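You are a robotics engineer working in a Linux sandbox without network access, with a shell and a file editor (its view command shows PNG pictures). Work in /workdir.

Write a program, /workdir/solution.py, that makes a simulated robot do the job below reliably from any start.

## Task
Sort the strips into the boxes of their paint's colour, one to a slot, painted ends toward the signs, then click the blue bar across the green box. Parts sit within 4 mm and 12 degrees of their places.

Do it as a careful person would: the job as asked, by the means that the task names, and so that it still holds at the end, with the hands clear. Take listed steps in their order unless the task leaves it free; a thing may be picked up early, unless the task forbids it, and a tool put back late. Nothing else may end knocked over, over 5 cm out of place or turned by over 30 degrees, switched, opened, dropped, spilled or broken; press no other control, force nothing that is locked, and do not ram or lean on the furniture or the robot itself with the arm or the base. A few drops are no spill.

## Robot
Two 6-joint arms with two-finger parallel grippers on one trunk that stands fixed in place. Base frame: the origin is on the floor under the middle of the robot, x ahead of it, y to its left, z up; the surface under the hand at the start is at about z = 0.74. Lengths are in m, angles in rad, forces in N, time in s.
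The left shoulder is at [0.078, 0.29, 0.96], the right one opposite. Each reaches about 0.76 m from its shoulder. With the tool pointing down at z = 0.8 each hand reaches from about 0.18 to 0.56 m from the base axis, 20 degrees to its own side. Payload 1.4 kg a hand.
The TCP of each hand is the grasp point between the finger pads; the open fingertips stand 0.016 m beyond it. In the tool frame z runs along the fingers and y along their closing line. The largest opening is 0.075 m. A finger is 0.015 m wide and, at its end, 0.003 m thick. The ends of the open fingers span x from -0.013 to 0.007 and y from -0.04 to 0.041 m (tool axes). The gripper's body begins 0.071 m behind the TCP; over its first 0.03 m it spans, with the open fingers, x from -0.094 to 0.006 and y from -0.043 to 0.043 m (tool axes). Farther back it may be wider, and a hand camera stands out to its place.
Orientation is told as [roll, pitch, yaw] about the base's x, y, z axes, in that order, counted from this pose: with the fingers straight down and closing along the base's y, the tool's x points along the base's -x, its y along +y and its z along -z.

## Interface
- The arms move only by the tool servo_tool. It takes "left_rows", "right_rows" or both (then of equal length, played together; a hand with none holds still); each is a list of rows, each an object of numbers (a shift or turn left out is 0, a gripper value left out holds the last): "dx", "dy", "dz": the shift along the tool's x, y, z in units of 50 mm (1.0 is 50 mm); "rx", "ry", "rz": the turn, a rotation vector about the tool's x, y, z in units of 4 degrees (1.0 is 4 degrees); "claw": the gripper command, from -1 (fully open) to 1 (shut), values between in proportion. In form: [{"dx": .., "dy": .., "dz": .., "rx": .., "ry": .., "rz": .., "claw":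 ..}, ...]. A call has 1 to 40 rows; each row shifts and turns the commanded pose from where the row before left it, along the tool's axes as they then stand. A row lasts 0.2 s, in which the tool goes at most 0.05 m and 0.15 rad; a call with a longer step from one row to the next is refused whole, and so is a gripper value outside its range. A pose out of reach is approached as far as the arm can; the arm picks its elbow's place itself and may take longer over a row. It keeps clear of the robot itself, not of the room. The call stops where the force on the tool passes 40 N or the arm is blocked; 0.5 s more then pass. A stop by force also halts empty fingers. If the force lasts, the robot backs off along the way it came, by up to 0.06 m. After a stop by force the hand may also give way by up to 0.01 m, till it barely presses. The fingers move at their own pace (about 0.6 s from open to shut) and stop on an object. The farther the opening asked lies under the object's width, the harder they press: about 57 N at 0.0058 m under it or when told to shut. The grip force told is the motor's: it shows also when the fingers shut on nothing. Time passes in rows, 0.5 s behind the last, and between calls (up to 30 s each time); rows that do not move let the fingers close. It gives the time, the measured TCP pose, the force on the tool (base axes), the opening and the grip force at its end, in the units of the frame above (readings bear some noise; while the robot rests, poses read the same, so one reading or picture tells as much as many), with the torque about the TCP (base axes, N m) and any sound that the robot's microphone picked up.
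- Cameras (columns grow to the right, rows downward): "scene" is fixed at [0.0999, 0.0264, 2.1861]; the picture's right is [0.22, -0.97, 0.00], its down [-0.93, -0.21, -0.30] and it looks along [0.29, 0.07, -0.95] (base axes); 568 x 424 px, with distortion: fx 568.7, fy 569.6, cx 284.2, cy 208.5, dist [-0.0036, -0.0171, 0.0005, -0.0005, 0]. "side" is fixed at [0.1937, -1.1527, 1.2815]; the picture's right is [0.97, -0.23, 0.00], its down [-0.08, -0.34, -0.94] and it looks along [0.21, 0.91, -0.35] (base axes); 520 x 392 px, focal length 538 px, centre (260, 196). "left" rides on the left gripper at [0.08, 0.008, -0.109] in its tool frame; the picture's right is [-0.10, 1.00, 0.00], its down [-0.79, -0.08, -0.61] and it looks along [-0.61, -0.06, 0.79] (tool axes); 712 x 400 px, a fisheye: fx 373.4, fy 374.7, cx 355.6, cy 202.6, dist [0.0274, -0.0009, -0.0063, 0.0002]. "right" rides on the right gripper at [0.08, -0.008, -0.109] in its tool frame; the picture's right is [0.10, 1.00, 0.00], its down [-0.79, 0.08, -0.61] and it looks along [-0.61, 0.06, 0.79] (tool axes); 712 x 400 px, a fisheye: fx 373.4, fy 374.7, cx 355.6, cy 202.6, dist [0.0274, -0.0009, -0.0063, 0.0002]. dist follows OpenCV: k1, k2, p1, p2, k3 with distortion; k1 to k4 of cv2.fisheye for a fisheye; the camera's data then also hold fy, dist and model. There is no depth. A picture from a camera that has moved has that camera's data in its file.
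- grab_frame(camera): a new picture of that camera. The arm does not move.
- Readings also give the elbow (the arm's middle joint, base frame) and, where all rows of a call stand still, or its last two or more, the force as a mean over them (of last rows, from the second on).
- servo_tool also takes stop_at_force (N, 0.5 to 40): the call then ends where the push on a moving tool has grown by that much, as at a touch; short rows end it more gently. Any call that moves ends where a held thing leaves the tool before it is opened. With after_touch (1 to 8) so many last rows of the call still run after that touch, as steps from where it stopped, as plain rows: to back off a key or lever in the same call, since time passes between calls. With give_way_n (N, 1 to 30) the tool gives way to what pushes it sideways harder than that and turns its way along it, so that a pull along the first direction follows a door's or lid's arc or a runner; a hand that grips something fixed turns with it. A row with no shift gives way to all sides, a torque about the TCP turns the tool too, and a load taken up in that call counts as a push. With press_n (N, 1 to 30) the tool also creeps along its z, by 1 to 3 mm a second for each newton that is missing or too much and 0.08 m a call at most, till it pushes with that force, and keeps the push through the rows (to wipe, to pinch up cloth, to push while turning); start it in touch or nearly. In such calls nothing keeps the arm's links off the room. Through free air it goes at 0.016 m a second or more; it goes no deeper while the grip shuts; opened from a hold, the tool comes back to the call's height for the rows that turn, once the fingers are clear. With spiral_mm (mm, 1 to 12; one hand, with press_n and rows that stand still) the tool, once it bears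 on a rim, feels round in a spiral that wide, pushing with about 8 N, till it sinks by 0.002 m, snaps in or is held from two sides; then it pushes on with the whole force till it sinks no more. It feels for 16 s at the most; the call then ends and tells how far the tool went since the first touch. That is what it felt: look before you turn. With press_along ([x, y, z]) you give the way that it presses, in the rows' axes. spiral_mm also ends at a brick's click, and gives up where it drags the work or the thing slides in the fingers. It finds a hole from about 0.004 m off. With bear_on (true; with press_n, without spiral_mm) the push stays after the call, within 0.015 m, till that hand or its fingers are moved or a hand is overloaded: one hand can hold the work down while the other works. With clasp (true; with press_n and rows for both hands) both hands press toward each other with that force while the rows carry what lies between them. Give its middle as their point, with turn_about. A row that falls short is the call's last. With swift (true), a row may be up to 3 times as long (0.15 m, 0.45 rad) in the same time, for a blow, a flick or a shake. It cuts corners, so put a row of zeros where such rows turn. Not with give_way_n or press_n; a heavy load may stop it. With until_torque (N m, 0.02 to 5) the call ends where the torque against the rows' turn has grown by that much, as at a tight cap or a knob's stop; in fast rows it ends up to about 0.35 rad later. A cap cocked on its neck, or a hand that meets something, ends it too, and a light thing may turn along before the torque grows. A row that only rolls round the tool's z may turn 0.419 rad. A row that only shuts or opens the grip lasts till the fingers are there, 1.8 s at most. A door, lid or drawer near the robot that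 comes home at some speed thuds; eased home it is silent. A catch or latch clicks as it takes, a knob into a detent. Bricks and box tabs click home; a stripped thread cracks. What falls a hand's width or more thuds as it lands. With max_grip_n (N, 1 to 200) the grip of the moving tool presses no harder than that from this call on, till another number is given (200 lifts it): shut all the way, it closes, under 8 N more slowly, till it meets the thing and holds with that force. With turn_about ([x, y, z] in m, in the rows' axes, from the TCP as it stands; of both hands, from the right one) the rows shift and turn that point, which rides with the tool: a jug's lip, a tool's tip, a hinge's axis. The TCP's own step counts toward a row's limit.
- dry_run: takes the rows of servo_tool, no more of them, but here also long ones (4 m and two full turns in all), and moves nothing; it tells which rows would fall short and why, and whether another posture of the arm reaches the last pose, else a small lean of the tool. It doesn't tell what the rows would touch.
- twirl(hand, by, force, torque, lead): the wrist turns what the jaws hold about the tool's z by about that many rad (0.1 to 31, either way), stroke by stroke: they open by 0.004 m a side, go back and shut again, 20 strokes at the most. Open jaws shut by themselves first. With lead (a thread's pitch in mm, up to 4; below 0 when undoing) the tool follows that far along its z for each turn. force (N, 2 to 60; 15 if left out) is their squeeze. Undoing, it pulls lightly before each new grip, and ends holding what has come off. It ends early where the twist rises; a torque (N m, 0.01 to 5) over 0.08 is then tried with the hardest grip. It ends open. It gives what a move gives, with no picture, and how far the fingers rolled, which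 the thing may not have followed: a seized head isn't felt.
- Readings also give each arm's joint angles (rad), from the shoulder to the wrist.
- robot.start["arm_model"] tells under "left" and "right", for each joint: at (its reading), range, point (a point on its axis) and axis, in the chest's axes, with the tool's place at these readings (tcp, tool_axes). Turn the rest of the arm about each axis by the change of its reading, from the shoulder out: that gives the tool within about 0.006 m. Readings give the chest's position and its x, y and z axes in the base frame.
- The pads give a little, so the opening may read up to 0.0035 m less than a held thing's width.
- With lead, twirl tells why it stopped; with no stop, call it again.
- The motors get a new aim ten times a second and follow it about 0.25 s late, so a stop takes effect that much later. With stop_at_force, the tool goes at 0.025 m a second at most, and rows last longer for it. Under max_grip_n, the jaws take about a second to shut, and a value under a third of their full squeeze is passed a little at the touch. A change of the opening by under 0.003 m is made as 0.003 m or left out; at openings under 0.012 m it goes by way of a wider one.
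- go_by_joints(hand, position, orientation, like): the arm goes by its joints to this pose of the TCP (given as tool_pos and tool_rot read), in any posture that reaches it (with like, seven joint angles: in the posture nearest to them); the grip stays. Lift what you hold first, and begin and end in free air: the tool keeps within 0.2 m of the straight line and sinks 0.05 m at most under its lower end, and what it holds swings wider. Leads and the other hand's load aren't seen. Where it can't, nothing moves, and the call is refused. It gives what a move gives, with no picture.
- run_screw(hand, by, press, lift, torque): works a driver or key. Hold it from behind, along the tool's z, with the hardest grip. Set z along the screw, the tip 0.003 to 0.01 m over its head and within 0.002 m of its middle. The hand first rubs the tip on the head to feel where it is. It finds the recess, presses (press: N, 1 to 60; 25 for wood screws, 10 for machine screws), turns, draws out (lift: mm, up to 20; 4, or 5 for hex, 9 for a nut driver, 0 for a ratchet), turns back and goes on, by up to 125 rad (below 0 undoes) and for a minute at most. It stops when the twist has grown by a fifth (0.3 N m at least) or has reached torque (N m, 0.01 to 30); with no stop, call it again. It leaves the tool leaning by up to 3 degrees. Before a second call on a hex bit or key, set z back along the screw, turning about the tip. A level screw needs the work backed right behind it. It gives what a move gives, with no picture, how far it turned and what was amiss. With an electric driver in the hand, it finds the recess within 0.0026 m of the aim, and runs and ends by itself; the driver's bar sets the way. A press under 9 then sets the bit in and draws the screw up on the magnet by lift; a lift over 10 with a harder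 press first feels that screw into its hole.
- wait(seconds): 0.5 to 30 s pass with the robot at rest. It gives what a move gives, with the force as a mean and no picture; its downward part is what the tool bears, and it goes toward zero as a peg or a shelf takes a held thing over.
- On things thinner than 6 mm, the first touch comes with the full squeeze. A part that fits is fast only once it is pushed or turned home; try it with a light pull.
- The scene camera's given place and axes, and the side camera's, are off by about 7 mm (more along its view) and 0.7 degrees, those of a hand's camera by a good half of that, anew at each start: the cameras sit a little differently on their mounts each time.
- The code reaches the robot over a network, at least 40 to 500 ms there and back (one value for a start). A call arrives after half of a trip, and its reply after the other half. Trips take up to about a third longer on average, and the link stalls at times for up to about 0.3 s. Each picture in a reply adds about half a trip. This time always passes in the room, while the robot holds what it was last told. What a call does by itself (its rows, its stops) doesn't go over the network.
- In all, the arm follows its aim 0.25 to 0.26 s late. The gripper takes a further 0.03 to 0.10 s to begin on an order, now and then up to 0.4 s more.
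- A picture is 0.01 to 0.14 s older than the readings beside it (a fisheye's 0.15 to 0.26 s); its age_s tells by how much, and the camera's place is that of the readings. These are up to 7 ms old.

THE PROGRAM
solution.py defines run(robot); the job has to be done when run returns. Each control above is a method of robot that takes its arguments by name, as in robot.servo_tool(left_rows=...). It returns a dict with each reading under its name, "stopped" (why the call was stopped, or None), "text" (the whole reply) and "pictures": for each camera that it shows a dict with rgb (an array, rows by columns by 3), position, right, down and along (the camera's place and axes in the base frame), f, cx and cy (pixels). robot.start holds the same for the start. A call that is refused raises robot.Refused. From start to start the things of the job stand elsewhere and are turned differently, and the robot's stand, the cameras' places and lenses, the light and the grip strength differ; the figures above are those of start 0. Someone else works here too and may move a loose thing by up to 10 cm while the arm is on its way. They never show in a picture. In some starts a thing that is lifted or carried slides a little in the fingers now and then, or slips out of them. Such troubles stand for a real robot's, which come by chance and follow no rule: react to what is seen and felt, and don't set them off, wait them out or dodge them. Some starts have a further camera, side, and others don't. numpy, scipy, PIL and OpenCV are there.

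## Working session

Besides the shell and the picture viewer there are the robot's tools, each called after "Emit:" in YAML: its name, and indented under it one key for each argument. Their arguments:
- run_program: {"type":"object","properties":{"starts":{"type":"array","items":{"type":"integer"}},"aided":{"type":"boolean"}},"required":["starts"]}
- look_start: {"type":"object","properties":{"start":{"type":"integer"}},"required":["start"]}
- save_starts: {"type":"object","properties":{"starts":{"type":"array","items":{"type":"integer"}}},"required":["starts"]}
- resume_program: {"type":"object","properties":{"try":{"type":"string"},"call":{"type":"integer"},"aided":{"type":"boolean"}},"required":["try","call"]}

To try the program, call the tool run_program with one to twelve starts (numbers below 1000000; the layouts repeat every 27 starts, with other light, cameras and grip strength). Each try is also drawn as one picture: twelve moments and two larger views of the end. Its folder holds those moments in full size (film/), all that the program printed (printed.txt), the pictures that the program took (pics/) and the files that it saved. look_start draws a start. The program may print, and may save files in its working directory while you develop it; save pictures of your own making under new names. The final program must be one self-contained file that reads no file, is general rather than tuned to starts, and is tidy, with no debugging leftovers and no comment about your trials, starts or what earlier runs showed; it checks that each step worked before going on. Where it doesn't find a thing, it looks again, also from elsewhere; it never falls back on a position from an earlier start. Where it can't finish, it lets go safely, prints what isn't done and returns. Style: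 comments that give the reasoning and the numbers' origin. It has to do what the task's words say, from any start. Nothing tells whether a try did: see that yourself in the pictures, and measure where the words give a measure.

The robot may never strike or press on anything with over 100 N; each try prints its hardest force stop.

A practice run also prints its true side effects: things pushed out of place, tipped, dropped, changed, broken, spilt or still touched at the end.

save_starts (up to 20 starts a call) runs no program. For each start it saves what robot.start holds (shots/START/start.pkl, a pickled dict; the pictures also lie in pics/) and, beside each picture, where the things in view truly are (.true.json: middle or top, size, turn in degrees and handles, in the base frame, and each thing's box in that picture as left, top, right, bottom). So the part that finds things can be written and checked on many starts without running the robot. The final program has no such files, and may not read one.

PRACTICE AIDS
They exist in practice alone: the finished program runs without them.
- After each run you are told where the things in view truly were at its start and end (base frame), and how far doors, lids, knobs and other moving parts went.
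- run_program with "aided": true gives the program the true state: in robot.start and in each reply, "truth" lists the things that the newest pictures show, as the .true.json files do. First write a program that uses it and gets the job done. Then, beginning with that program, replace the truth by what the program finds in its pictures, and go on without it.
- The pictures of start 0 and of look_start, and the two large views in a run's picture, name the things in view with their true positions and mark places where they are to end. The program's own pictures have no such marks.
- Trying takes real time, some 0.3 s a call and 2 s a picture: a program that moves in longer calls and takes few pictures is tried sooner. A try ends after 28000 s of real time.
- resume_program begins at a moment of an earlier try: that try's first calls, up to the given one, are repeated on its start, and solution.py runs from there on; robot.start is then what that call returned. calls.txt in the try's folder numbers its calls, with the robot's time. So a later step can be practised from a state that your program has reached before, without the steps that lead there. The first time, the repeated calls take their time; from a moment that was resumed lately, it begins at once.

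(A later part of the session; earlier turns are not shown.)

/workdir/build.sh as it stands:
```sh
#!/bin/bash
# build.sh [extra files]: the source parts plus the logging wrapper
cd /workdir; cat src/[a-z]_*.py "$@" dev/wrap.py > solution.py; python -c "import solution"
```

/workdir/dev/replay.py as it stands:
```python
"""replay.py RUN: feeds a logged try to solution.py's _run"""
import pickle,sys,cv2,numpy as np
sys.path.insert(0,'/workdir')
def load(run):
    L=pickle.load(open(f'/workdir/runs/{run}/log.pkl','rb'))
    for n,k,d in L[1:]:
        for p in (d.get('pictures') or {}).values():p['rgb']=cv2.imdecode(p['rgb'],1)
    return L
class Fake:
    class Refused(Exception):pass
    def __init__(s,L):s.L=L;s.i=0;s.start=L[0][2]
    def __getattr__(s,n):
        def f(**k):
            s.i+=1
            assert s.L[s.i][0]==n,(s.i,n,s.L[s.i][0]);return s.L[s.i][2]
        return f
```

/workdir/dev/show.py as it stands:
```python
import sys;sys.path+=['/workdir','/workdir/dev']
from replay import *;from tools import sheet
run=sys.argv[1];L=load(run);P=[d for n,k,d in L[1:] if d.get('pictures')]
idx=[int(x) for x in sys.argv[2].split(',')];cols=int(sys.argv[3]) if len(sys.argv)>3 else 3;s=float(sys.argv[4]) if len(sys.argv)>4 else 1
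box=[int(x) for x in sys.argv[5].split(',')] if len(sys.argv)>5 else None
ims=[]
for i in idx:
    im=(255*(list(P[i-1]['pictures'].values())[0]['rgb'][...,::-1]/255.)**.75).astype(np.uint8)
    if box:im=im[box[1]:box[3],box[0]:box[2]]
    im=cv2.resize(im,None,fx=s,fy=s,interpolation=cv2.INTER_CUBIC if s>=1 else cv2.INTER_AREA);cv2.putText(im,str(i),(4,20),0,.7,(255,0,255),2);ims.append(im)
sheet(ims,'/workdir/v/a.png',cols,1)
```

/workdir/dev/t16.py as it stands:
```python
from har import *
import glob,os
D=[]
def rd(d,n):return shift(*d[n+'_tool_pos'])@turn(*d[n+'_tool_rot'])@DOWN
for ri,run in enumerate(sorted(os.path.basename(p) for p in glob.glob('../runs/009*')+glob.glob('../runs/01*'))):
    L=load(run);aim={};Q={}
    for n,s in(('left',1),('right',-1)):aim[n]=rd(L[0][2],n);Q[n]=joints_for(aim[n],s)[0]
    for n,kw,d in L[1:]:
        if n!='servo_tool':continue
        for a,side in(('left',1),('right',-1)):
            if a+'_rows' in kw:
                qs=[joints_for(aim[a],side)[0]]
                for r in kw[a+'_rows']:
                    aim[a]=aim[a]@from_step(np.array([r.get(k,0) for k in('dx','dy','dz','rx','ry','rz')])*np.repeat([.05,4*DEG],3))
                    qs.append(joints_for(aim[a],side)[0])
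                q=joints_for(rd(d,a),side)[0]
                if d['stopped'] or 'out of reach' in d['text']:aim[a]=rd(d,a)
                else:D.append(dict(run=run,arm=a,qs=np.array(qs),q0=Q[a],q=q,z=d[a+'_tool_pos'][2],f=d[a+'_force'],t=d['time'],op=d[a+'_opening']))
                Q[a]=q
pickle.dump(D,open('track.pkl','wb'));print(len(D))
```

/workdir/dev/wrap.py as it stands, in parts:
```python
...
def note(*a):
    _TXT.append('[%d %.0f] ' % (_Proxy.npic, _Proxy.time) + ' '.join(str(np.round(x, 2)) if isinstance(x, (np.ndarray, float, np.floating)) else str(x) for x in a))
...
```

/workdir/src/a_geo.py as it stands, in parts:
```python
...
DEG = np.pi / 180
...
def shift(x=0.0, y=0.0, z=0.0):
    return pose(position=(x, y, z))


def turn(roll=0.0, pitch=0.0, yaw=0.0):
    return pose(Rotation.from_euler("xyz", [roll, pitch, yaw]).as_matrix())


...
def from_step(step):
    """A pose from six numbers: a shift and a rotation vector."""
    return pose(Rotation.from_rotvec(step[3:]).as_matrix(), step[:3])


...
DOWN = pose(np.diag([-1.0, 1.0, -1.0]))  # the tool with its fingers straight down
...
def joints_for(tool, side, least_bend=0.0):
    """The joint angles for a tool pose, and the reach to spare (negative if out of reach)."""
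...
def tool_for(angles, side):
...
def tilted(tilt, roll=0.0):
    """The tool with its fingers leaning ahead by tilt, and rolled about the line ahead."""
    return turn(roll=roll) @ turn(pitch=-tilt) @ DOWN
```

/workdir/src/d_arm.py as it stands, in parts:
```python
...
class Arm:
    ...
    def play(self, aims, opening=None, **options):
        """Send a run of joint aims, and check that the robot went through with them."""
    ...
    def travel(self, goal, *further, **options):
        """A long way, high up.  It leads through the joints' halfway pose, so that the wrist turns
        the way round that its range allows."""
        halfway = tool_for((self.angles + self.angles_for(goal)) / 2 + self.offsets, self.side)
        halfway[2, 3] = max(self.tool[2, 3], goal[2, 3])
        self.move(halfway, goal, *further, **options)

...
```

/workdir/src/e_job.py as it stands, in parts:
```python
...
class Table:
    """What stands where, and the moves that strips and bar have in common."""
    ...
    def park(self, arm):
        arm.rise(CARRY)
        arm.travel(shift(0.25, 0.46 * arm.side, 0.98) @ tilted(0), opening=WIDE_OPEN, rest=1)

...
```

```bash
cd /workdir/dev; sed -i "s/f=d\[a+'_force'\],/f=d[a+'_force'],mf=d.get(a+'_mean force'),m=d[a+'_moment'],ja=d[a+'_joint angles'],kw={k:v for k,v in kw.items() if 'rows' not in k},/" t16.py; python t16.py; cat > t18.py <<'E'
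from har import *
D=pickle.load(open('track.pkl','rb'))
def J(q,s):
    T=tool_for(q,s);o=[]
    for j in range(6):
        U=tool_for(q+np.eye(6)[j]*1e-5,s);o.append(np.r_[(U-T)[:3,3],Rotation.from_matrix(U[:3,:3]@T[:3,:3].T).as_rotvec()]/1e-5)
    return np.array(o)
for d in D:
    s=1 if d['arm']=='left' else -1
    d['tau']=-J(d['q'],s)@np.r_[d['mf'] if d['mf'] is not None else d['f'],d['m']];d['e']=(d['qs'][-1]-d['q'])*1000
    A=tool_for(d['qs'][-1],s);T=tool_for(d['q'],s);d['ce']=np.r_[(A-T)[:3,3],Rotation.from_matrix(A[:3,:3]@T[:3,:3].T).as_rotvec()]*1000
pickle.dump(D,open('track2.pkl','wb'))
for run in sorted(set(d['run'] for d in D))[:6]+['011_start3']:
    X=[d for d in D if d['run']==run and d['arm']=='left' and d['mf'] is not None and d['q'][2]>.9]
    if len(X)<15:continue
    e=np.array([d['e'] for d in X]);t=np.array([d['tau'] for d in X]);o=[]
    for j in range(6):
        p=np.polyfit(t[:,j],e[:,j],1);o.append('kp%5.0f b%5.1f r%4.1f|'%(1000/p[0],p[1],np.std(e[:,j]-np.polyval(p,t[:,j]))))
    print(run[4:],len(X),*o)
for d in D:
    if d['run']=='011_start3' and 128<d['t']<160:print(d['t'],np.round(d['tau'],2),np.round(d['e'],1),np.round(d['ce'],1))
E
python t18.py
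```

```text
2593
start100 82 kp  419 b  0.6 r 1.9| kp  875 b -1.2 r 6.0| kp  362 b  0.0 r 4.3| kp-2532 b -4.7 r10.2| kp   47 b -2.0 r 7.1| kp   28 b -1.1 r 8.9|
start101 52 kp  224 b  0.2 r 1.8| kp  541 b  1.8 r 5.7| kp  473 b -1.5 r 5.8| kp  445 b -4.8 r12.9| kp   32 b -2.3 r 6.5| kp   14 b  0.4 r 7.2|
start104 34 kp  272 b  0.2 r 1.5| kp  369 b  0.3 r 3.3| kp  348 b  3.3 r 4.2| kp -757 b -7.0 r 6.3| kp   17 b -0.5 r 6.4| kp   17 b -2.5 r 5.5|
start105 40 kp -558 b -0.5 r 2.5| kp -652 b  2.3 r 5.6| kp  255 b -1.5 r 4.9| kp -562 b -3.6 r 7.6| kp   23 b -1.5 r 6.5| kp   15 b  0.7 r 7.7|
start106 96 kp  325 b -1.0 r 1.5| kp  557 b  3.5 r 5.2| kp  414 b -2.4 r 4.6| kp-1861 b -2.9 r 8.5| kp   20 b -1.4 r 5.8| kp   13 b  0.3 r 6.8|
start109 110 kp  403 b -0.3 r 1.7| kp  440 b  0.6 r 4.7| kp  441 b  2.9 r 4.5| kp -970 b -8.0 r10.4| kp   18 b  0.8 r 6.1| kp    9 b -0.5 r 5.9|
start3 17 kp  303 b -1.9 r 1.5| kp  414 b -0.3 r 5.2| kp-6156 b  2.5 r 5.1| kp -377 b -6.6 r10.4| kp   18 b -0.9 r 8.1| kp   62 b  6.0 r 5.4|
128.1 [-0.29 -0.65 -0.33  0.   -0.14  0.02] [ -1.8 -10.1  -0.8  13.6  -8.5  11.9] [-3.5  0.6  4.1 -2.1 13.4  5.1]
130.2 [ 0.01 -1.17 -1.49 -1.23 -0.03 -0.2 ] [ -1.8  10.5 -17.5  41.8 -24.  -10.7] [ -8.4  -0.   -1.9   1.4  36.8 -19.2]
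131.9 [-0.36  0.04  0.39  0.45 -0.19  0.07] [ -2.8  -1.6   0.2  -8.2 -11.6  -4.1] [ -0.2  -4.    1.5 -14.3  -3.6 -10.1]
133.7 [ 0.03 -0.03  1.01  1.2  -0.06  0.16] [ -2.7 -14.3   8.7 -14.5   5.6  -4.6] [  2.4  -2.1   5.6  -6.3 -21.7  -4.9]
135.4 [-0.11  0.25  1.3   1.38 -0.04  0.17] [ -2.3 -11.6   7.5 -14.5   6.7  -7. ] [  2.7  -1.8   4.6  -4.4 -22.1  -6.3]
137.2 [ 0.31 -1.08 -1.73 -1.43  0.02 -0.24] [ -2.1   8.9 -12.9  14.2 -13.4  -3.9] [ -2.8  -2.1  -1.3  -4.7  13.7 -10. ]
138.9 [-0.4   0.11  0.28  0.24 -0.15  0.05] [-2.4 -0.2 -5.7 -5.3  1.3  2.4] [ 1.6 -2.5  2.1 -5.4 -8.9  0.2]
140.9 [ 0.23 -1.07 -1.65 -1.38 -0.02 -0.18] [ -0.3  -2.3  11.9  -5.1 -15.1   4.7] [-3.2 -1.3 -1.8 -9.7 13.8 -0.9]
142.7 [-0.05  0.16  1.22  1.32  0.01  0.17] [ -0.6 -12.5  10.5 -18.7   4.5   0.7] [  3.   -1.5   4.4  -7.9 -19.3   1.6]
144.4 [ 0.13 -1.09 -1.38 -1.   -0.02 -0.12] [  0.    8.3 -10.7  10.2 -17.    1.7] [-2.3 -1.9 -1.3 -9.2 16.2 -4. ]
146.7 [ 0.05 -1.15 -1.75 -1.4  -0.07 -0.17] [ -2.1  10.3 -15.6   4.  -14.1  10.8] [ -1.1  -3.9  -0.7 -12.5  11.2   3. ]
148.7 [ 0.43 -0.95 -1.61 -1.37  0.06 -0.16] [  0.4   2.6   2.6  -0.3 -17.    3.9] [ -2.6  -1.6  -1.7 -11.   14.8  -1.5]
150.4 [-0.14  0.09  1.14  1.24 -0.06  0.13] [ -0.5 -11.5   8.  -13.4   4.8  -5.4] [  2.8  -1.    4.4  -5.2 -19.   -3.6]
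152.8 [-0.59  0.91  0.14 -0.33  0.07 -0.09] [-4.3  5.1  3.3 11.2  8.5  7.7] [-4.5  1.6 -4.4 17.3 14.6  5.3]
154.4 [-0.7   3.18  1.7   0.23 -0.07  0.12] [ -3.2  -1.   16.2 -22.1   3.2  11.2] [-0.2 -1.7 -3.3 -2.1 -2.7  7.9]
155.4 [-0.75  3.22  1.43 -0.16 -0.04 -0.  ] [ -3.1   2.1  13.8 -22.7   3.2  11.1] [ 0.  -1.8 -4.2 -2.1 -2.7  7.9]
156.5 [-0.79  4.63  2.85  0.78 -0.07  0.19] [ -3.2   2.4  18.3 -27.6   3.2  11.2] [-0.1 -1.8 -5.5 -2.1 -2.7  7.9]
157.6 [-0.85  6.31  3.76  0.88 -0.12  0.19] [ -3.2   4.4  19.2 -30.5   3.2  11.2] [ 0.  -1.9 -6.7 -2.1 -2.7  7.9]
159.2 [-0.07  0.58 -0.09 -0.49 -0.13 -0.04] [-1.3  3.3 -4.5 -1.1 -8.2  1.4] [-0.5 -2.2 -0.2 -7.8  3.1 -2.6]
```

```bash
cd /workdir; cat > dev/p_ik.py <<'E'


def run(robot):
    t = Table(robot)
    for a in t.arms: t.park(a)
    arm = t.arms[0]
    base = shift(0.51, -0.02, 0.88) @ turn(yaw=-np.pi / 2) @ tilted(0.46)
    arm.travel(base)
    q0 = joints_for(base, 1)[0]
    S = np.array([0, .5, -1, .5, 0, 0]) / 1000
    def go(tag, q, n=1, rest=2):
        a = joints_for(arm.aim, 1)[0]
        arm.play([a + (q - a) * (i + 1) / n for i in range(n)] + [q] * rest)
        m = joints_for(arm.reading, 1)[0]
        A, T = arm.aim, arm.reading
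        note(tag, np.round((m - q0) * 1000)[1:4], 'e', np.round((q - m) * 1000, 1), 'xyz', np.round((A - T)[:3, 3] * 1000, 1))
    for elbow in (0.62, 1.1):
        q0 = q0 + S * 1000 * (q0[2] - elbow)
        note('elbow', elbow)
        go('in', q0 - 60 * S, 10)
        for n in (1, 6):
            for k in (0, -60, 0, 60, 0, -60):
                go('S%d n%d' % (k, n), q0 + k * S, n)
        for k in (-50, -40, -30, -20, -10, 0, 10, 20, 20, 20, 10, 0, -10, -20, -30, -40):
            go('S%d' % k, q0 + k * S, 1)
        go('0', q0, 4)
        for k in (-10, -20, -30, -20, -10, 0, 10, 20):
            go('E%d' % k, q0 + np.eye(6)[2] * k / 1000, 1)
E
./build.sh dev/p_ik.py
```

```text
(no output)
```

Emit:
run_program:
  starts: [3]

```text
start 3: the program ran to its end; ended at 125 s after 81 calls; force stops 0; side effects: none; picture: runs/012_start3/film.png
truly, at the start (base frame, m): yellow-tipped strip middle [0.533, 0.373, 0.766], turned -103.0 degrees; green-tipped strip middle [0.528, 0.351, 0.766], turned -103.0 degrees; green-tipped strip middle [0.523, 0.33, 0.766], turned 77.0 degrees; yellow-tipped strip middle [0.518, 0.308, 0.766], turned -103.0 degrees; green-tipped strip middle [0.513, 0.287, 0.766], turned -103.0 degrees; yellow-tipped strip middle [0.508, 0.265, 0.766], turned 77.0 degrees; yellow-tipped strip middle [0.503, 0.244, 0.766], turned -103.0 degrees; green-tipped strip middle [0.498, 0.223, 0.766], turned -103.0 degrees; green-tipped strip middle [0.491, -0.346, 0.766], turned -101.0 degrees; red-tipped strip middle [0.487, -0.368, 0.766], turned 79.0 degrees; green-tipped strip middle [0.483, -0.389, 0.766], turned -101.0 degrees; green-tipped strip middle [0.479, -0.411, 0.766], turned -101.0 degrees; red-tipped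 strip middle [0.474, -0.432, 0.766], turned -101.0 degrees; red-tipped strip middle [0.47, -0.454, 0.766], turned -101.0 degrees; green-tipped strip middle [0.466, -0.476, 0.766], turned 79.0 degrees; red-tipped strip middle [0.462, -0.497, 0.766], turned -101.0 degrees
truly, at the end (base frame, m): yellow-tipped strip middle [0.533, 0.373, 0.766], turned -103.0 degrees; green-tipped strip middle [0.528, 0.351, 0.766], turned -103.0 degrees; green-tipped strip middle [0.523, 0.33, 0.766], turned 77.0 degrees; yellow-tipped strip middle [0.518, 0.308, 0.766], turned -103.0 degrees; green-tipped strip middle [0.513, 0.287, 0.766], turned -103.0 degrees; yellow-tipped strip middle [0.508, 0.265, 0.766], turned 77.0 degrees; yellow-tipped strip middle [0.503, 0.244, 0.766], turned -103.0 degrees; green-tipped strip middle [0.498, 0.223, 0.766], turned -103.0 degrees; green-tipped strip middle [0.491, -0.346, 0.766], turned -101.0 degrees; red-tipped strip middle [0.487, -0.368, 0.766], turned 79.0 degrees; green-tipped strip middle [0.483, -0.389, 0.766], turned -101.0 degrees; green-tipped strip middle [0.479, -0.411, 0.766], turned -101.0 degrees; red-tipped strip middle [0.474, -0.432, 0.766], turned -101.0 degrees; red-tipped strip middle [0.47, -0.454, 0.766], turned -101.0 degrees; green-tipped strip middle [0.466, -0.476, 0.766], turned 79.0 degrees; red-tipped strip middle [0.462, -0.497, 0.766], turned -101.0 degrees
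```

```bash
cd /workdir; grep -v TEXT runs/012_start3/notes.txt | cut -d']' -f2- | tr -s ' '
```

```text
 elbow 0.62
 in [-26. 64. -28.] e [ 2.4 -4.4 -3.6 -2.3 -3.1 1.8] xyz [ 1.9 -0.4 3.4]
 S0 n1 [-10. 12. -12.] e [ 1.3 9.6 -11.5 12. -2.9 1.5] xyz [-0.7 0.7 -1.9]
 S-60 n1 [-27. 65. -26.] e [ 1.1 -3.5 -5.2 -4.3 -3.7 2.2] xyz [ 2.1 -1.5 3.5]
 S0 n1 [-10. 11. -10.] e [ 0.6 10.1 -11.1 10. -2.2 2.6] xyz [-0.6 0.3 -2.2]
 S60 n1 [ 21. -51. 20.] e [ 0.3 8.9 -9. 9.8 -2.7 2.5] xyz [-1.1 0.3 -2.2]
 S0 n1 [5. 3. 3.] e [ 0.3 -5.3 -3.3 -3.5 -1.9 2.6] xyz [ 1.6 -1.2 3.8]
 S-60 n1 [-27. 67. -29.] e [ 0.7 -3.1 -7.4 -1.4 -2. 2.1] xyz [ 2. -1.3 3.8]
 S0 n6 [-11. 14. -12.] e [ 0.5 11. -14.2 12.1 -2.1 0.9] xyz [-0.4 0.2 -1.8]
 S-60 n6 [-22. 56. -24.] e [ 1.1 -8.4 4.1 -5.7 -3.2 1.1] xyz [ 0.9 -0.6 3.3]
 S0 n6 [-7. 6. -7.] e [ 1.6 7.2 -5.5 7.1 -3.2 1.8] xyz [-0.7 0.8 -2.2]
 S60 n6 [ 23. -53. 22.] e [ 1. 7.1 -6.6 8. -3.1 2.4] xyz [-0.9 0.5 -1.9]
 S0 n6 [ 6. -2. 8.] e [ 1.3 -5.9 1.6 -7.9 -2.9 1.8] xyz [ 1.8 -0.9 2.9]
 S-60 n6 [-23. 57. -22.] e [ 0.2 -6.9 2.8 -8. -1.8 2.7] xyz [ 1.3 -1.2 3. ]
 S-50 [-25. 62. -26.] e [ 1.1 0.2 -11.7 1.5 -3.2 1.1] xyz [ 2.1 -1.3 3.3]
 S-40 [-25. 42. -25.] e [ 1.6 5. -1.5 5.3 -3.3 1.7] xyz [-1. 1. -2.2]
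 S-30 [-21. 34. -21.] e [ 0.4 6.3 -3.5 5.5 -2.9 2.9] xyz [-1.1 0.3 -2.3]
 S-20 [-16. 24. -17.] e [ 1.9 5.7 -4.1 7.2 -3.3 1.5] xyz [-0.9 1. -1.9]
 S-10 [-7. 7. -9.] e [ 1.5 1.6 2.7 4.4 -3.2 1.9] xyz [-1.5 1.2 -1.7]
 S0 [-7. 7. -9.] e [ 1.5 6.6 -7.3 9.4 -3.2 1.9] xyz [-0.8 0.8 -1.5]
 S10 [ 3. -15. 3.] e [ 1.5 2.1 5. 1.6 -3.2 1.8] xyz [-1.4 1.2 -2.5]
 S20 [ 4. -17. 4.] e [ 1.6 6.2 -3.3 5.8 -3.2 1.7] xyz [-0.9 0.9 -2.3]
 S20 [ 2. -14. 2.] e [ 1.8 7.6 -6.3 8.4 -3.9 1.2] xyz [-0.9 0.9 -2.2]
 S20 [ 2. -14. 2.] e [ 1.8 7.6 -6.3 8.4 -3.9 1.2] xyz [-0.9 0.9 -2.2]
 S10 [ 3. -15. 2.] e [ 1.7 2. 4.7 2.9 -3.8 1.3] xyz [-1.6 1.3 -2.4]
 S0 [ 2. -1. 4.] e [ 1.2 -2.2 0.8 -3.8 -2.7 2.8] xyz [ 0.8 -0.3 1.1]
 S-10 [3. 6. 3.] e [ 0.7 -8. 4.1 -7.9 -2. 2.1] xyz [ 1.3 -0.8 3.2]
 S-20 [-3. 19. -3.] e [ 0.3 -6.6 0.8 -6.8 -4. 1. ] xyz [ 1.3 -1.5 3.4]
 S-30 [-11. 35. -11.] e [ 1. -4.1 -4.5 -3.6 -4.2 0.2] xyz [ 1.9 -1.4 3.6]
 S-40 [-13. 38. -12.] e [ 1.3 -6.8 1.6 -7.7 -3.8 2. ] xyz [ 1.7 -1. 3.3]
 0 [-2. -4. -2.] e [ 0.2 1.5 4. 2.4 -1.5 3.3] xyz [-1.6 0.8 -2. ]
 E-10 [ 0. -15. -0.] e [ 0.8 -0.2 4.9 0.4 -2.4 2.7] xyz [-1.1 0.7 -1.3]
 E-20 [ 4. -34. 5.] e [ 1.7 -4.3 13.7 -5.1 -3.5 1.9] xyz [-1.2 1.1 -1.5]
 E-30 [ 3. -34. 5.] e [-0.2 -3.4 3.8 -5.5 -2.7 1.6] xyz [ 0.2 -0.8 0.9]
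 E-20 [ 5. -22. 2.] e [-0.5 -4.6 1.8 -1.9 -2.6 2. ] xyz [-0.1 -0.8 2. ]
 E-10 [ 3. -2. -1.] e [-1.2 -2.7 -7.8 1.2 -1.7 2.8] xyz [ 0.9 -1.7 3.6]
 E0 [3. 0. 1.] e [ 1.1 -3.2 -0.4 -1.1 -1.8 2.8] xyz [ 0.6 -0.1 1.8]
 E10 [-3. 22. -6.] e [ 0.1 3.1 -11.8 5.8 -2.6 1.3] xyz [ 0.7 -1. 1.7]
 E20 [-1. 22. -5.] e [ 1.9 1. -1.6 5.4 -3.5 0.5] xyz [-0.6 0.8 -0.1]
 elbow 1.1
 in [-20. 51. -19.] e [ 1.7 -10.2 8.7 -10.5 -4.4 -0.6] xyz [ 0.8 -0.4 2.6]
 S0 n1 [-6. 5. -6.] e [ 1.1 6.2 -4.8 6.2 -2.5 0.9] xyz [-0.5 0.4 -1.6]
 S-60 n1 [-21. 54. -18.] e [ 0.6 -8.7 6.4 -11.9 -2.9 1.3] xyz [ 1.3 -1.1 2.6]
 S0 n1 [-5. 3. -6.] e [ 0.7 4.9 -3.5 5.9 -2.4 1.2] xyz [-0.8 0.4 -1.4]
 S60 n1 [ 25. -57. 24.] e [ 0.6 4.9 -3. 6.3 -2.9 1. ] xyz [-1.1 0.4 -1.6]
 S0 n1 [ 6. -0. 5.] e [ 2. -6.3 0.3 -5.2 -3.6 -1.1] xyz [ 1.8 -0.7 3.1]
 S-60 n1 [-20. 51. -18.] e [ 0.9 -9.9 9. -11.7 -2.7 0.5] xyz [ 0.8 -0.6 2.4]
 S0 n6 [-7. 6. -6.] e [ 0.5 7.3 -6.1 6.3 -3.7 -0.4] xyz [-0.5 -0.1 -1.7]
 S-60 n6 [-19. 51. -18.] e [ 0.6 -11. 9.5 -12.2 -3.2 0.2] xyz [ 0.8 -0.8 2.8]
 S0 n6 [-5. 6. -9.] e [ 0.3 5. -5.6 8.7 -2.8 -0.4] xyz [-0.9 0.2 -0.9]
 S60 n6 [ 25. -57. 23.] e [ 1.6 5. -2.9 7.4 -3.8 -0.3] xyz [-1.1 0.8 -1.7]
 S0 n6 [ 9. -6. 9.] e [-0.1 -9.2 5.6 -8.7 -1.7 1.3] xyz [ 0.9 -1. 3. ]
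 S-60 n6 [-21. 54. -22.] e [ 0.7 -8.9 6.2 -8.4 -2.5 0.1] xyz [ 0.8 -0.6 2.6]
 S-50 [-21. 49. -19.] e [ 0.6 -4.4 0.7 -5.7 -3.6 -0.4] xyz [ 1.2 -1.1 2.1]
 S-40 [-19. 38. -20.] e [ 0.1 -1.2 1.8 -0.3 -1.4 1.7] xyz [-0.5 0. 0.1]
 S-30 [-16. 28. -19.] e [ 0.2 1.2 2.3 3.9 -3.6 -0.1] xyz [-1.8 0.5 -1.2]
 S-20 [-16. 25. -18.] e [ 1.2 5.8 -5.2 7.8 -3. -1.4] xyz [-0.6 0.5 -1.4]
 S-10 [ -7. 9. -10.] e [ 1.4 2.2 0.7 4.8 -2.6 0.6] xyz [-1.2 1. -1.3]
 S0 [-2. -1. -4.] e [ 0.9 2.4 1.2 3.9 -2.4 1.1] xyz [-1.3 0.8 -1.5]
 S10 [ 2. -7. -2.] e [ 0.5 3.1 -2.5 6.9 -3.7 -0.3] xyz [-1.2 0.3 -0.9]
 S20 [ 6. -16. 3.] e [ 0.5 4. -3.9 7.4 -3.7 -0.4] xyz [-1. 0.2 -0.9]
 S20 [ 6. -17. 3.] e [ 0.4 3.6 -3.3 7.1 -3.7 -0.3] xyz [-1.1 0.2 -0.9]
 S20 [ 6. -15. 1.] e [-0. 4.5 -4.7 8.7 -1.9 -0.3] xyz [-1.1 0.3 -1. ]
 S10 [ 6. -10. 4.] e [ 0.9 -0.9 0.1 0.9 -3.8 -0.7] xyz [-0.2 -0.1 0.4]
 S0 [ 5. -4. 6.] e [-0. -5.3 4. -6.2 -2.5 1.2] xyz [ 0.4 -0.8 1.6]
 S-10 [1. 9. 2.] e [ 0.1 -5.5 1.1 -7. -2.3 0.7] xyz [ 1.4 -1.3 2.5]
 S-20 [-3. 17. -4.] e [ 1.7 -7. 2.7 -6.4 -2.7 -1. ] xyz [ 1.5 -0.5 2.7]
 S-30 [-9. 28. -7.] e [ 0.2 -6.2 2.3 -7.5 -2.3 0.7] xyz [ 1.2 -1.2 2.5]
 S-40 [-12. 35. -11.] e [ 0.8 -8.5 4.6 -9. -1.3 0.7] xyz [ 1.4 -0.8 2.9]
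 0 [-5. 6. -9.] e [ 1.8 5.5 -6.2 9.2 -1.9 -0.1] xyz [-0.4 0.9 -1. ]
 E-10 [ -1. -13. -1.] e [ 2.3 1.4 3.4 0.8 -2.8 1.2] xyz [-0.8 1.2 -1.6]
 E-20 [ 1. -25. 2.] e [ 1.8 -1.3 5.2 -2.1 -3.1 1.1] xyz [-0.6 0.7 -0.7]
 E-30 [ -0. -31. 1.] e [-0.8 0.2 1.3 -0.7 -1.5 1.7] xyz [-0.7 -0.4 -0.4]
 E-20 [ 0. -23. 1.] e [ 0.5 -0.5 3.3 -0.7 -3.3 0.3] xyz [-0.8 0.1 -0.6]
 E-10 [ 1. -10. -2.] e [ 2.2 -0.5 0.1 1.6 -2.4 0.3] xyz [0.1 0.7 0.2]
 E0 [ 1. -4. -0.] e [ 0.8 -0.7 3.9 0.3 -2.3 0.9] xyz [-1. 0.6 -0.7]
 E10 [1. 7. 0.] e [ 0.1 -1. 2.6 -0.4 -1.6 0.7] xyz [-0.7 0.1 -0.2]
 E20 [ 1. 18. -2.] e [ 1.1 -1. 2. 2.1 -2.4 0.9] xyz [-0.8 0.6 -0.1]
```

```bash
cd /workdir/dev; cat > t19.py <<'E'
from har import *
import glob,os
L=load('012_start3')
def rd(d,n):return shift(*d[n+'_tool_pos'])@turn(*d[n+'_tool_rot'])@DOWN
am=L[0][2]['arm_model']['left'];print(am if len(str(am))<2500 else str(am)[:2500])
k=0
for n,kw,d in L[1:]:
    k+=1
    if 18<k<36:
        q=joints_for(rd(d,'left'),1)[0];print(np.round(np.array(d['left_joint angles'])*1000),np.round(q*1000,1),d['chest position'])
E
python t19.py
```

```text
{'at': [-0.47229, 0.08709, 0.0, 1.73468, 1.32767, 1.58074, -0.46373], 'range': [[-2.58309, 3.01942], [-1.53589, 2.05949], [0.0, 0.0], [0.03491, 3.05433], [-1.53589, 1.53589], [0.03491, 3.10669], [-2.05949, 2.05949]], 'point': [[0.06, 0.3, -0.0409], [0.0778, 0.3091, 0.0], [0.0778, 0.3091, 0.0], [0.0983, 0.3195, 0.263], [0.3229, 0.4343, 0.2603], [0.3575, 0.452, 0.186], [0.322, 0.4342, 0.151]], 'axis': [[0.0, 0.0, -1.0], [-0.4549, 0.8905, 0.0], [0.0, 0.0, 0.0], [-0.4549, 0.8905, 0.0], [-0.4549, 0.8905, 0.0], [0.8905, 0.4549, -0.0077], [0.0114, -0.0053, 0.9999]], 'slides': [False, False, False, False, False, False, False], 'tcp': [0.2765, 0.4345, 0.0205], 'tool_axes': [[-0.9999, -0.0084, 0.0114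], [-0.0084, 1.0, 0.0054], [-0.0114, 0.0053, -0.9999]]}
[ 567.  925.    0.  916. 1052. 1190. -956.] [-565.7  922.8  681.7 1288.  -381.2 -956.6] [0.0, -0.0, 0.9601]
[ 567.  925.    0.  895. 1052. 1190. -956.] [-566.2  923.   661.5 1289.2 -381.2 -957.3] [0.0, -0.0, 0.9601]
[ 565.  929.    0.  888. 1056. 1190. -956.] [-565.   926.7  653.5 1294.  -381.5 -958.5] [0.0, -0.0, 0.9601]
[ 567.  934.    0.  880. 1061. 1190. -956.] [-566.4  932.2  644.1 1297.3 -381.2 -957. ] [0.0, -0.0, 0.9601]
[ 567.  942.    0.  864. 1068. 1190. -956.] [-566.   941.4  627.3 1305.1 -381.3 -957.4] [0.0, -0.0, 0.9601]
[ 567.  942.    0.  864. 1068. 1190. -956.] [-566.   941.4  627.3 1305.1 -381.3 -957.4] [0.0, -0.0, 0.9601]
[ 567.  951.    0.  843. 1079. 1190. -956.] [-566.1  950.9  605.  1317.9 -381.2 -957.4] [0.0, -0.0, 0.9601]
[ 567.  951.    0.  843. 1079. 1190. -956.] [-566.1  951.8  603.3 1318.7 -381.2 -957.3] [0.0, -0.0, 0.9601]
[ 567.  951.    0.  843. 1079. 1190. -956.] [-566.3  950.4  606.3 1316.1 -380.6 -956.8] [0.0, -0.0, 0.9601]
[ 567.  951.    0.  841. 1079. 1190. -956.] [-566.3  950.4  606.3 1316.1 -380.6 -956.8] [0.0, -0.0, 0.9601]
[ 567.  953.    0.  841. 1079. 1190. -956.] [-566.2  951.   605.3 1316.6 -380.6 -956.9] [0.0, -0.0, 0.9601]
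[ 567.  953.    0.  855. 1080. 1190. -956.] [-565.7  950.2  619.2 1318.3 -381.8 -958.4] [0.0, -0.0, 0.9601]
[ 567.  951.    0.  866. 1077. 1190. -956.] [-565.3  951.   625.9 1317.4 -382.5 -957.7] [0.0, -0.0, 0.9601]
[ 565.  948.    0.  874. 1073. 1189. -956.] [-564.8  944.6  639.2 1311.3 -380.5 -956.6] [0.0, -0.0, 0.9601]
[ 565.  939.    0.  888. 1066. 1189. -956.] [-565.6  937.1  654.5 1303.1 -380.3 -955.7] [0.0, -0.0, 0.9601]
[ 565.  935.    0.  895. 1063. 1189. -956.] [-565.9  934.8  658.4 1302.2 -380.7 -957.5] [0.0, -0.0, 0.9601]
[ 565.  949.    0.  850. 1075. 1189. -956.] [-564.7  946.5  616.  1312.1 -383.  -958.9] [0.0, -0.0, 0.9601]
```

```bash
cd /workdir/dev; python t16.py; cat > t20.py <<'E'
from har import *
D=[d for d in pickle.load(open('track.pkl','rb')) if d['run']=='012_start3' and d['arm']=='left'][3:]
P=[];R=[];Dr=[]
for d in D:
    if np.abs(d['qs'][-1]-d['qs'][0]).max()<1e-5:continue
    A=tool_for(d['qs'][-1],1);T=tool_for(d['q'],1);q=d['q']
    sp=lambda T:-joints_for(T,1)[1]
    g=np.array([(sp(shift(*np.eye(3)[i]*1e-4)@A)-sp(A))/1e-4 for i in range(3)])
    P.append(A[:3,3]*1000);R.append((sp(A)-sp(T))*1000);Dr.append(g)
P,R,Dr=map(np.array,(P,R,Dr));print(len(R),R.std(),np.round(R,1))
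for grid in(.5,1,1.5,2):
    best=[]
    for c in product(np.arange(0,1,.05),repeat=2):
        x=P+np.r_[c,0]*grid;res=((x-np.round(x/grid)*grid)*Dr).sum(1);best.append((np.std(R-res),c))
    print(grid,min(best))
print(np.corrcoef(R[1:],R[:-1])[0,1])
E
python t20.py
```

```text
2674
72 0.5652288213669242 [ 0.3  0.9  0.5  0.9  0.6  0.3  0.6  1.1 -0.3  0.4  0.5 -0.1 -0.2  1.   0.1  0.3  0.3 -0.2  0.6 -0.4  0.2 -0.4 -0.1 -0.3 -0.1  0.4 -0.1 -0.3 -0.4 -1.  -0.3 -0.1  0.6  0.   1.   0.1 -1.2  0.7 -0.9
  0.5  0.4 -0.  -1.3  0.8 -1.3  0.8  0.4 -0.8 -0.9 -0.1 -0.2 -0.3  0.7 -0.1 -0.2  0.3  0.5 -0.  -0.5 -0.1 -0.4 -0.3 -0.6  0.8 -0.5 -0.7 -0.2 -0.4 -0.  -0.5 -0.4 -0.3]
0.5 (np.float64(0.5047828785294475), (np.float64(0.9), np.float64(0.6000000000000001)))
1 (np.float64(0.5093672861575697), (np.float64(0.2), np.float64(0.05)))
1.5 (np.float64(0.5736145173205528), (np.float64(0.30000000000000004), np.float64(0.5)))
2 (np.float64(0.5725039578270521), (np.float64(0.45), np.float64(0.45)))
-0.0505111840675589
```

```bash
cd /workdir/dev; cat > t21.py <<'E'
from har import *
run=sys.argv[1];L=load(run);side=1 if sys.argv[2]=='left' else -1;a=sys.argv[2]
def rd(d,n):return shift(*d[n+'_tool_pos'])@turn(*d[n+'_tool_rot'])@DOWN
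aim=rd(L[0][2],a)
for n,kw,d in L[1:]:
    if n=='servo_tool' and a+'_rows' in kw:
        A=[]
        for r in kw[a+'_rows']:
            aim=aim@from_step(np.array([r.get(k,0) for k in('dx','dy','dz','rx','ry','rz')])*np.repeat([.05,4*DEG],3));A.append(aim)
        if d['stopped']:
            for i,T in enumerate(A):
                if i%2 or i>20:print(i+1,np.round(T[:3,3]*1000),np.round(joints_for(T,side)[0],2))
            print(d['text'][:700]);print(np.round(joints_for(rd(d,a),side)[0],2));aim=rd(d,a)
E
python t21.py 011_start10 left; ls ../runs/011_start10/film
```

```text
2 [361.  92. 858.] [-0.72  0.49  1.47  1.24  0.5   1.58]
4 [371.  85. 854.] [-0.68  0.51  1.44  1.17  0.41  1.3 ]
6 [382.  78. 855.] [-0.64  0.55  1.37  1.15  0.3   1.04]
8 [390.  73. 855.] [-0.6   0.62  1.26  1.19  0.19  0.81]
10 [401.  65. 855.] [-0.57  0.71  1.11  1.26  0.07  0.58]
12 [413.  57. 855.] [-0.55  0.83  0.9   1.39 -0.03  0.37]
14 [426.  55. 857.] [-0.54  0.82  0.92  1.32 -0.06  0.25]
16 [449.  54. 856.] [-0.52  0.82  0.92  1.23 -0.12  0.03]
18 [472.  52. 852.] [-0.49  0.84  0.9   1.16 -0.2  -0.19]
20 [495.  51. 851.] [-0.46  0.86  0.87  1.12 -0.3  -0.42]
22 [513.  52. 850.] [-0.42  0.91  0.8   1.14 -0.41 -0.65]
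23 [525.  51. 849.] [-0.4   0.95  0.74  1.16 -0.46 -0.77]
24 [536.  51. 849.] [-0.38  1.    0.65  1.2  -0.52 -0.89]
25 [547.  50. 848.] [-0.36  1.07  0.54  1.26 -0.58 -1.01]
26 [558.  50. 848.] [-0.34  1.16  0.36  1.37 -0.64 -1.15]
time: 138.4
left_tool_pos: [0.4899, 0.173, 0.8449]
left_tool_rot: [-0.141, 0.012, -1.033]
left_force: [5.8, 4.6, 1.2]
left_moment: [0.19, -0.2, 0.62]
left_opening: 0.0327
left_grasp_force: 35.0
left_joint angles: [0.314, 1.084, 0.0, 0.73, 1.429, 1.471, -0.723]
left_elbow: [0.301, 0.2209, 1.0832]
right_tool_pos: [0.2644, -0.4571, 0.9785]
right_tool_rot: [0.016, -0.065, -0.028]
right_force: [-0.3, 0.0, -0.4]
right_moment: [-0.01, 0.03, -0.01]
right_opening: 0.0745
right_grasp_force: 0.0
right_joint angles: [-0.595, 0.042, 0.0, 1.78, 1.274, 1.522, -0.567]
right_elbow: [0.0859, -0.317, 1.224]
left joints allow a turn about the tool's z of: [1.222, -2.793]
chest position: [-0.0, 0.0001, 0.9599]
c
[-0.31  1.08  0.5   1.67 -0.1  -0.72]
00_0s.png
01_8s.png
02_21s.png
03_35s.png
04_50s.png
05_55s.png
06_65s.png
07_77s.png
08_97s.png
09_109s.png
10_130s.png
11_138s.png
```

View /workdir/runs/011_start10/film.png

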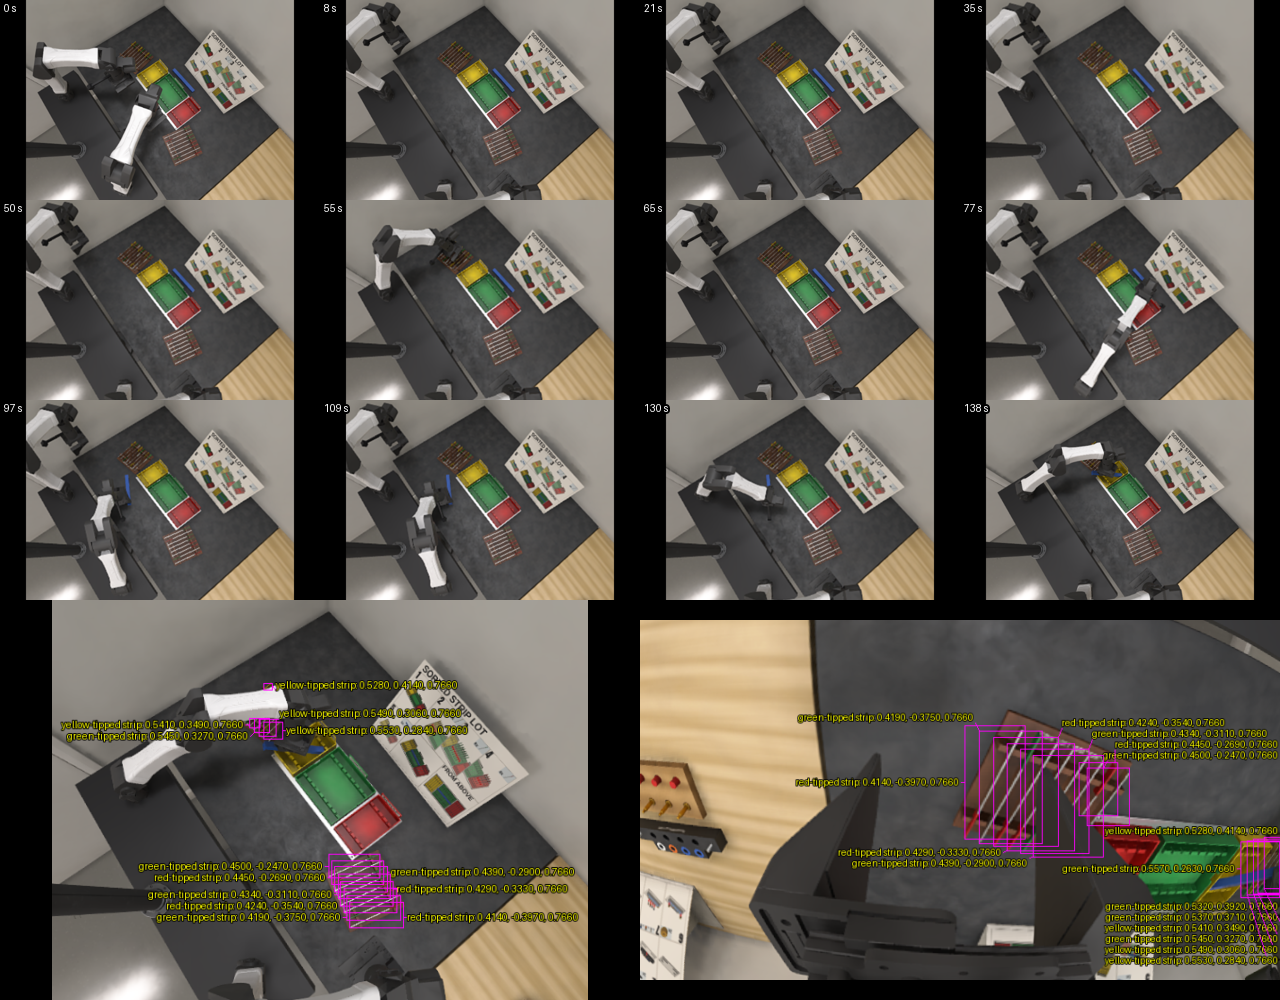

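```bash
cd /workdir; python dev/show.py 011_start0 18,20 2 1; cp v/a.png v/b1.png; python dev/show.py 011_start10 18,22,26,27 2 1; cp v/a.png v/b2.png; python -c "
import cv2,numpy as np
cv2.imwrite('v/a.png',np.vstack([cv2.imread('v/b1.png'),cv2.imread('v/b2.png')]))"; cd dev; python - <<'E'
import pickle,numpy as np
for k,(b,rk,bar) in pickle.load(open('lay4.pkl','rb')).items():print(k,np.round(b[:2],3),np.round(bar[:2],3),round(np.degrees(bar[2])))
E
```

```text
0 [0.51 0.04] [0.708 0.285] 41
1 [0.56  0.141] [0.795 0.367] 38
2 [0.509 0.04 ] [0.73  0.346] 111
3 [ 0.51  -0.059] [0.695 0.194] 85
4 [0.509 0.04 ] [0.666 0.172] 100
5 [0.508 0.091] [0.737 0.473] 115
6 [ 0.494 -0.007] [0.74  0.311] 36
7 [0.479 0.106] [0.767 0.37 ] 1
8 [0.511 0.14 ] [0.634 0.515] 84
9 [0.51 0.09] [0.661 0.446] 89
10 [0.561 0.001] [0.707 0.013] 92
11 [ 0.475 -0.011] [0.596 0.296] 47
12 [0.559 0.088] [0.595 0.586] 21
13 [0.492 0.039] [0.691 0.438] 142
14 [0.558 0.038] [0.776 0.472] 3
15 [ 0.51 -0.06] [0.726 0.212] 60
16 [ 0.494 -0.009] [0.729 0.297] 51
17 [ 0.491 -0.056] [0.642 0.264] 88
18 [ 0.559 -0.011] [0.784 0.194] 10
19 [ 0.494 -0.058] [0.649 0.027] 96
20 [ 0.56 -0.01] [0.728 0.219] 115
21 [0.497 0.08 ] [0.799 0.396] 17
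22 [0.51  0.089] [0.738 0.308] 53
23 [ 0.61  -0.058] [0.745 0.156] 89
24 [ 0.51 -0.01] [0.706 0.254] 22
25 [0.56  0.089] [0.769 0.336] 33
26 [0.51  0.088] [0.72  0.348] 50
```

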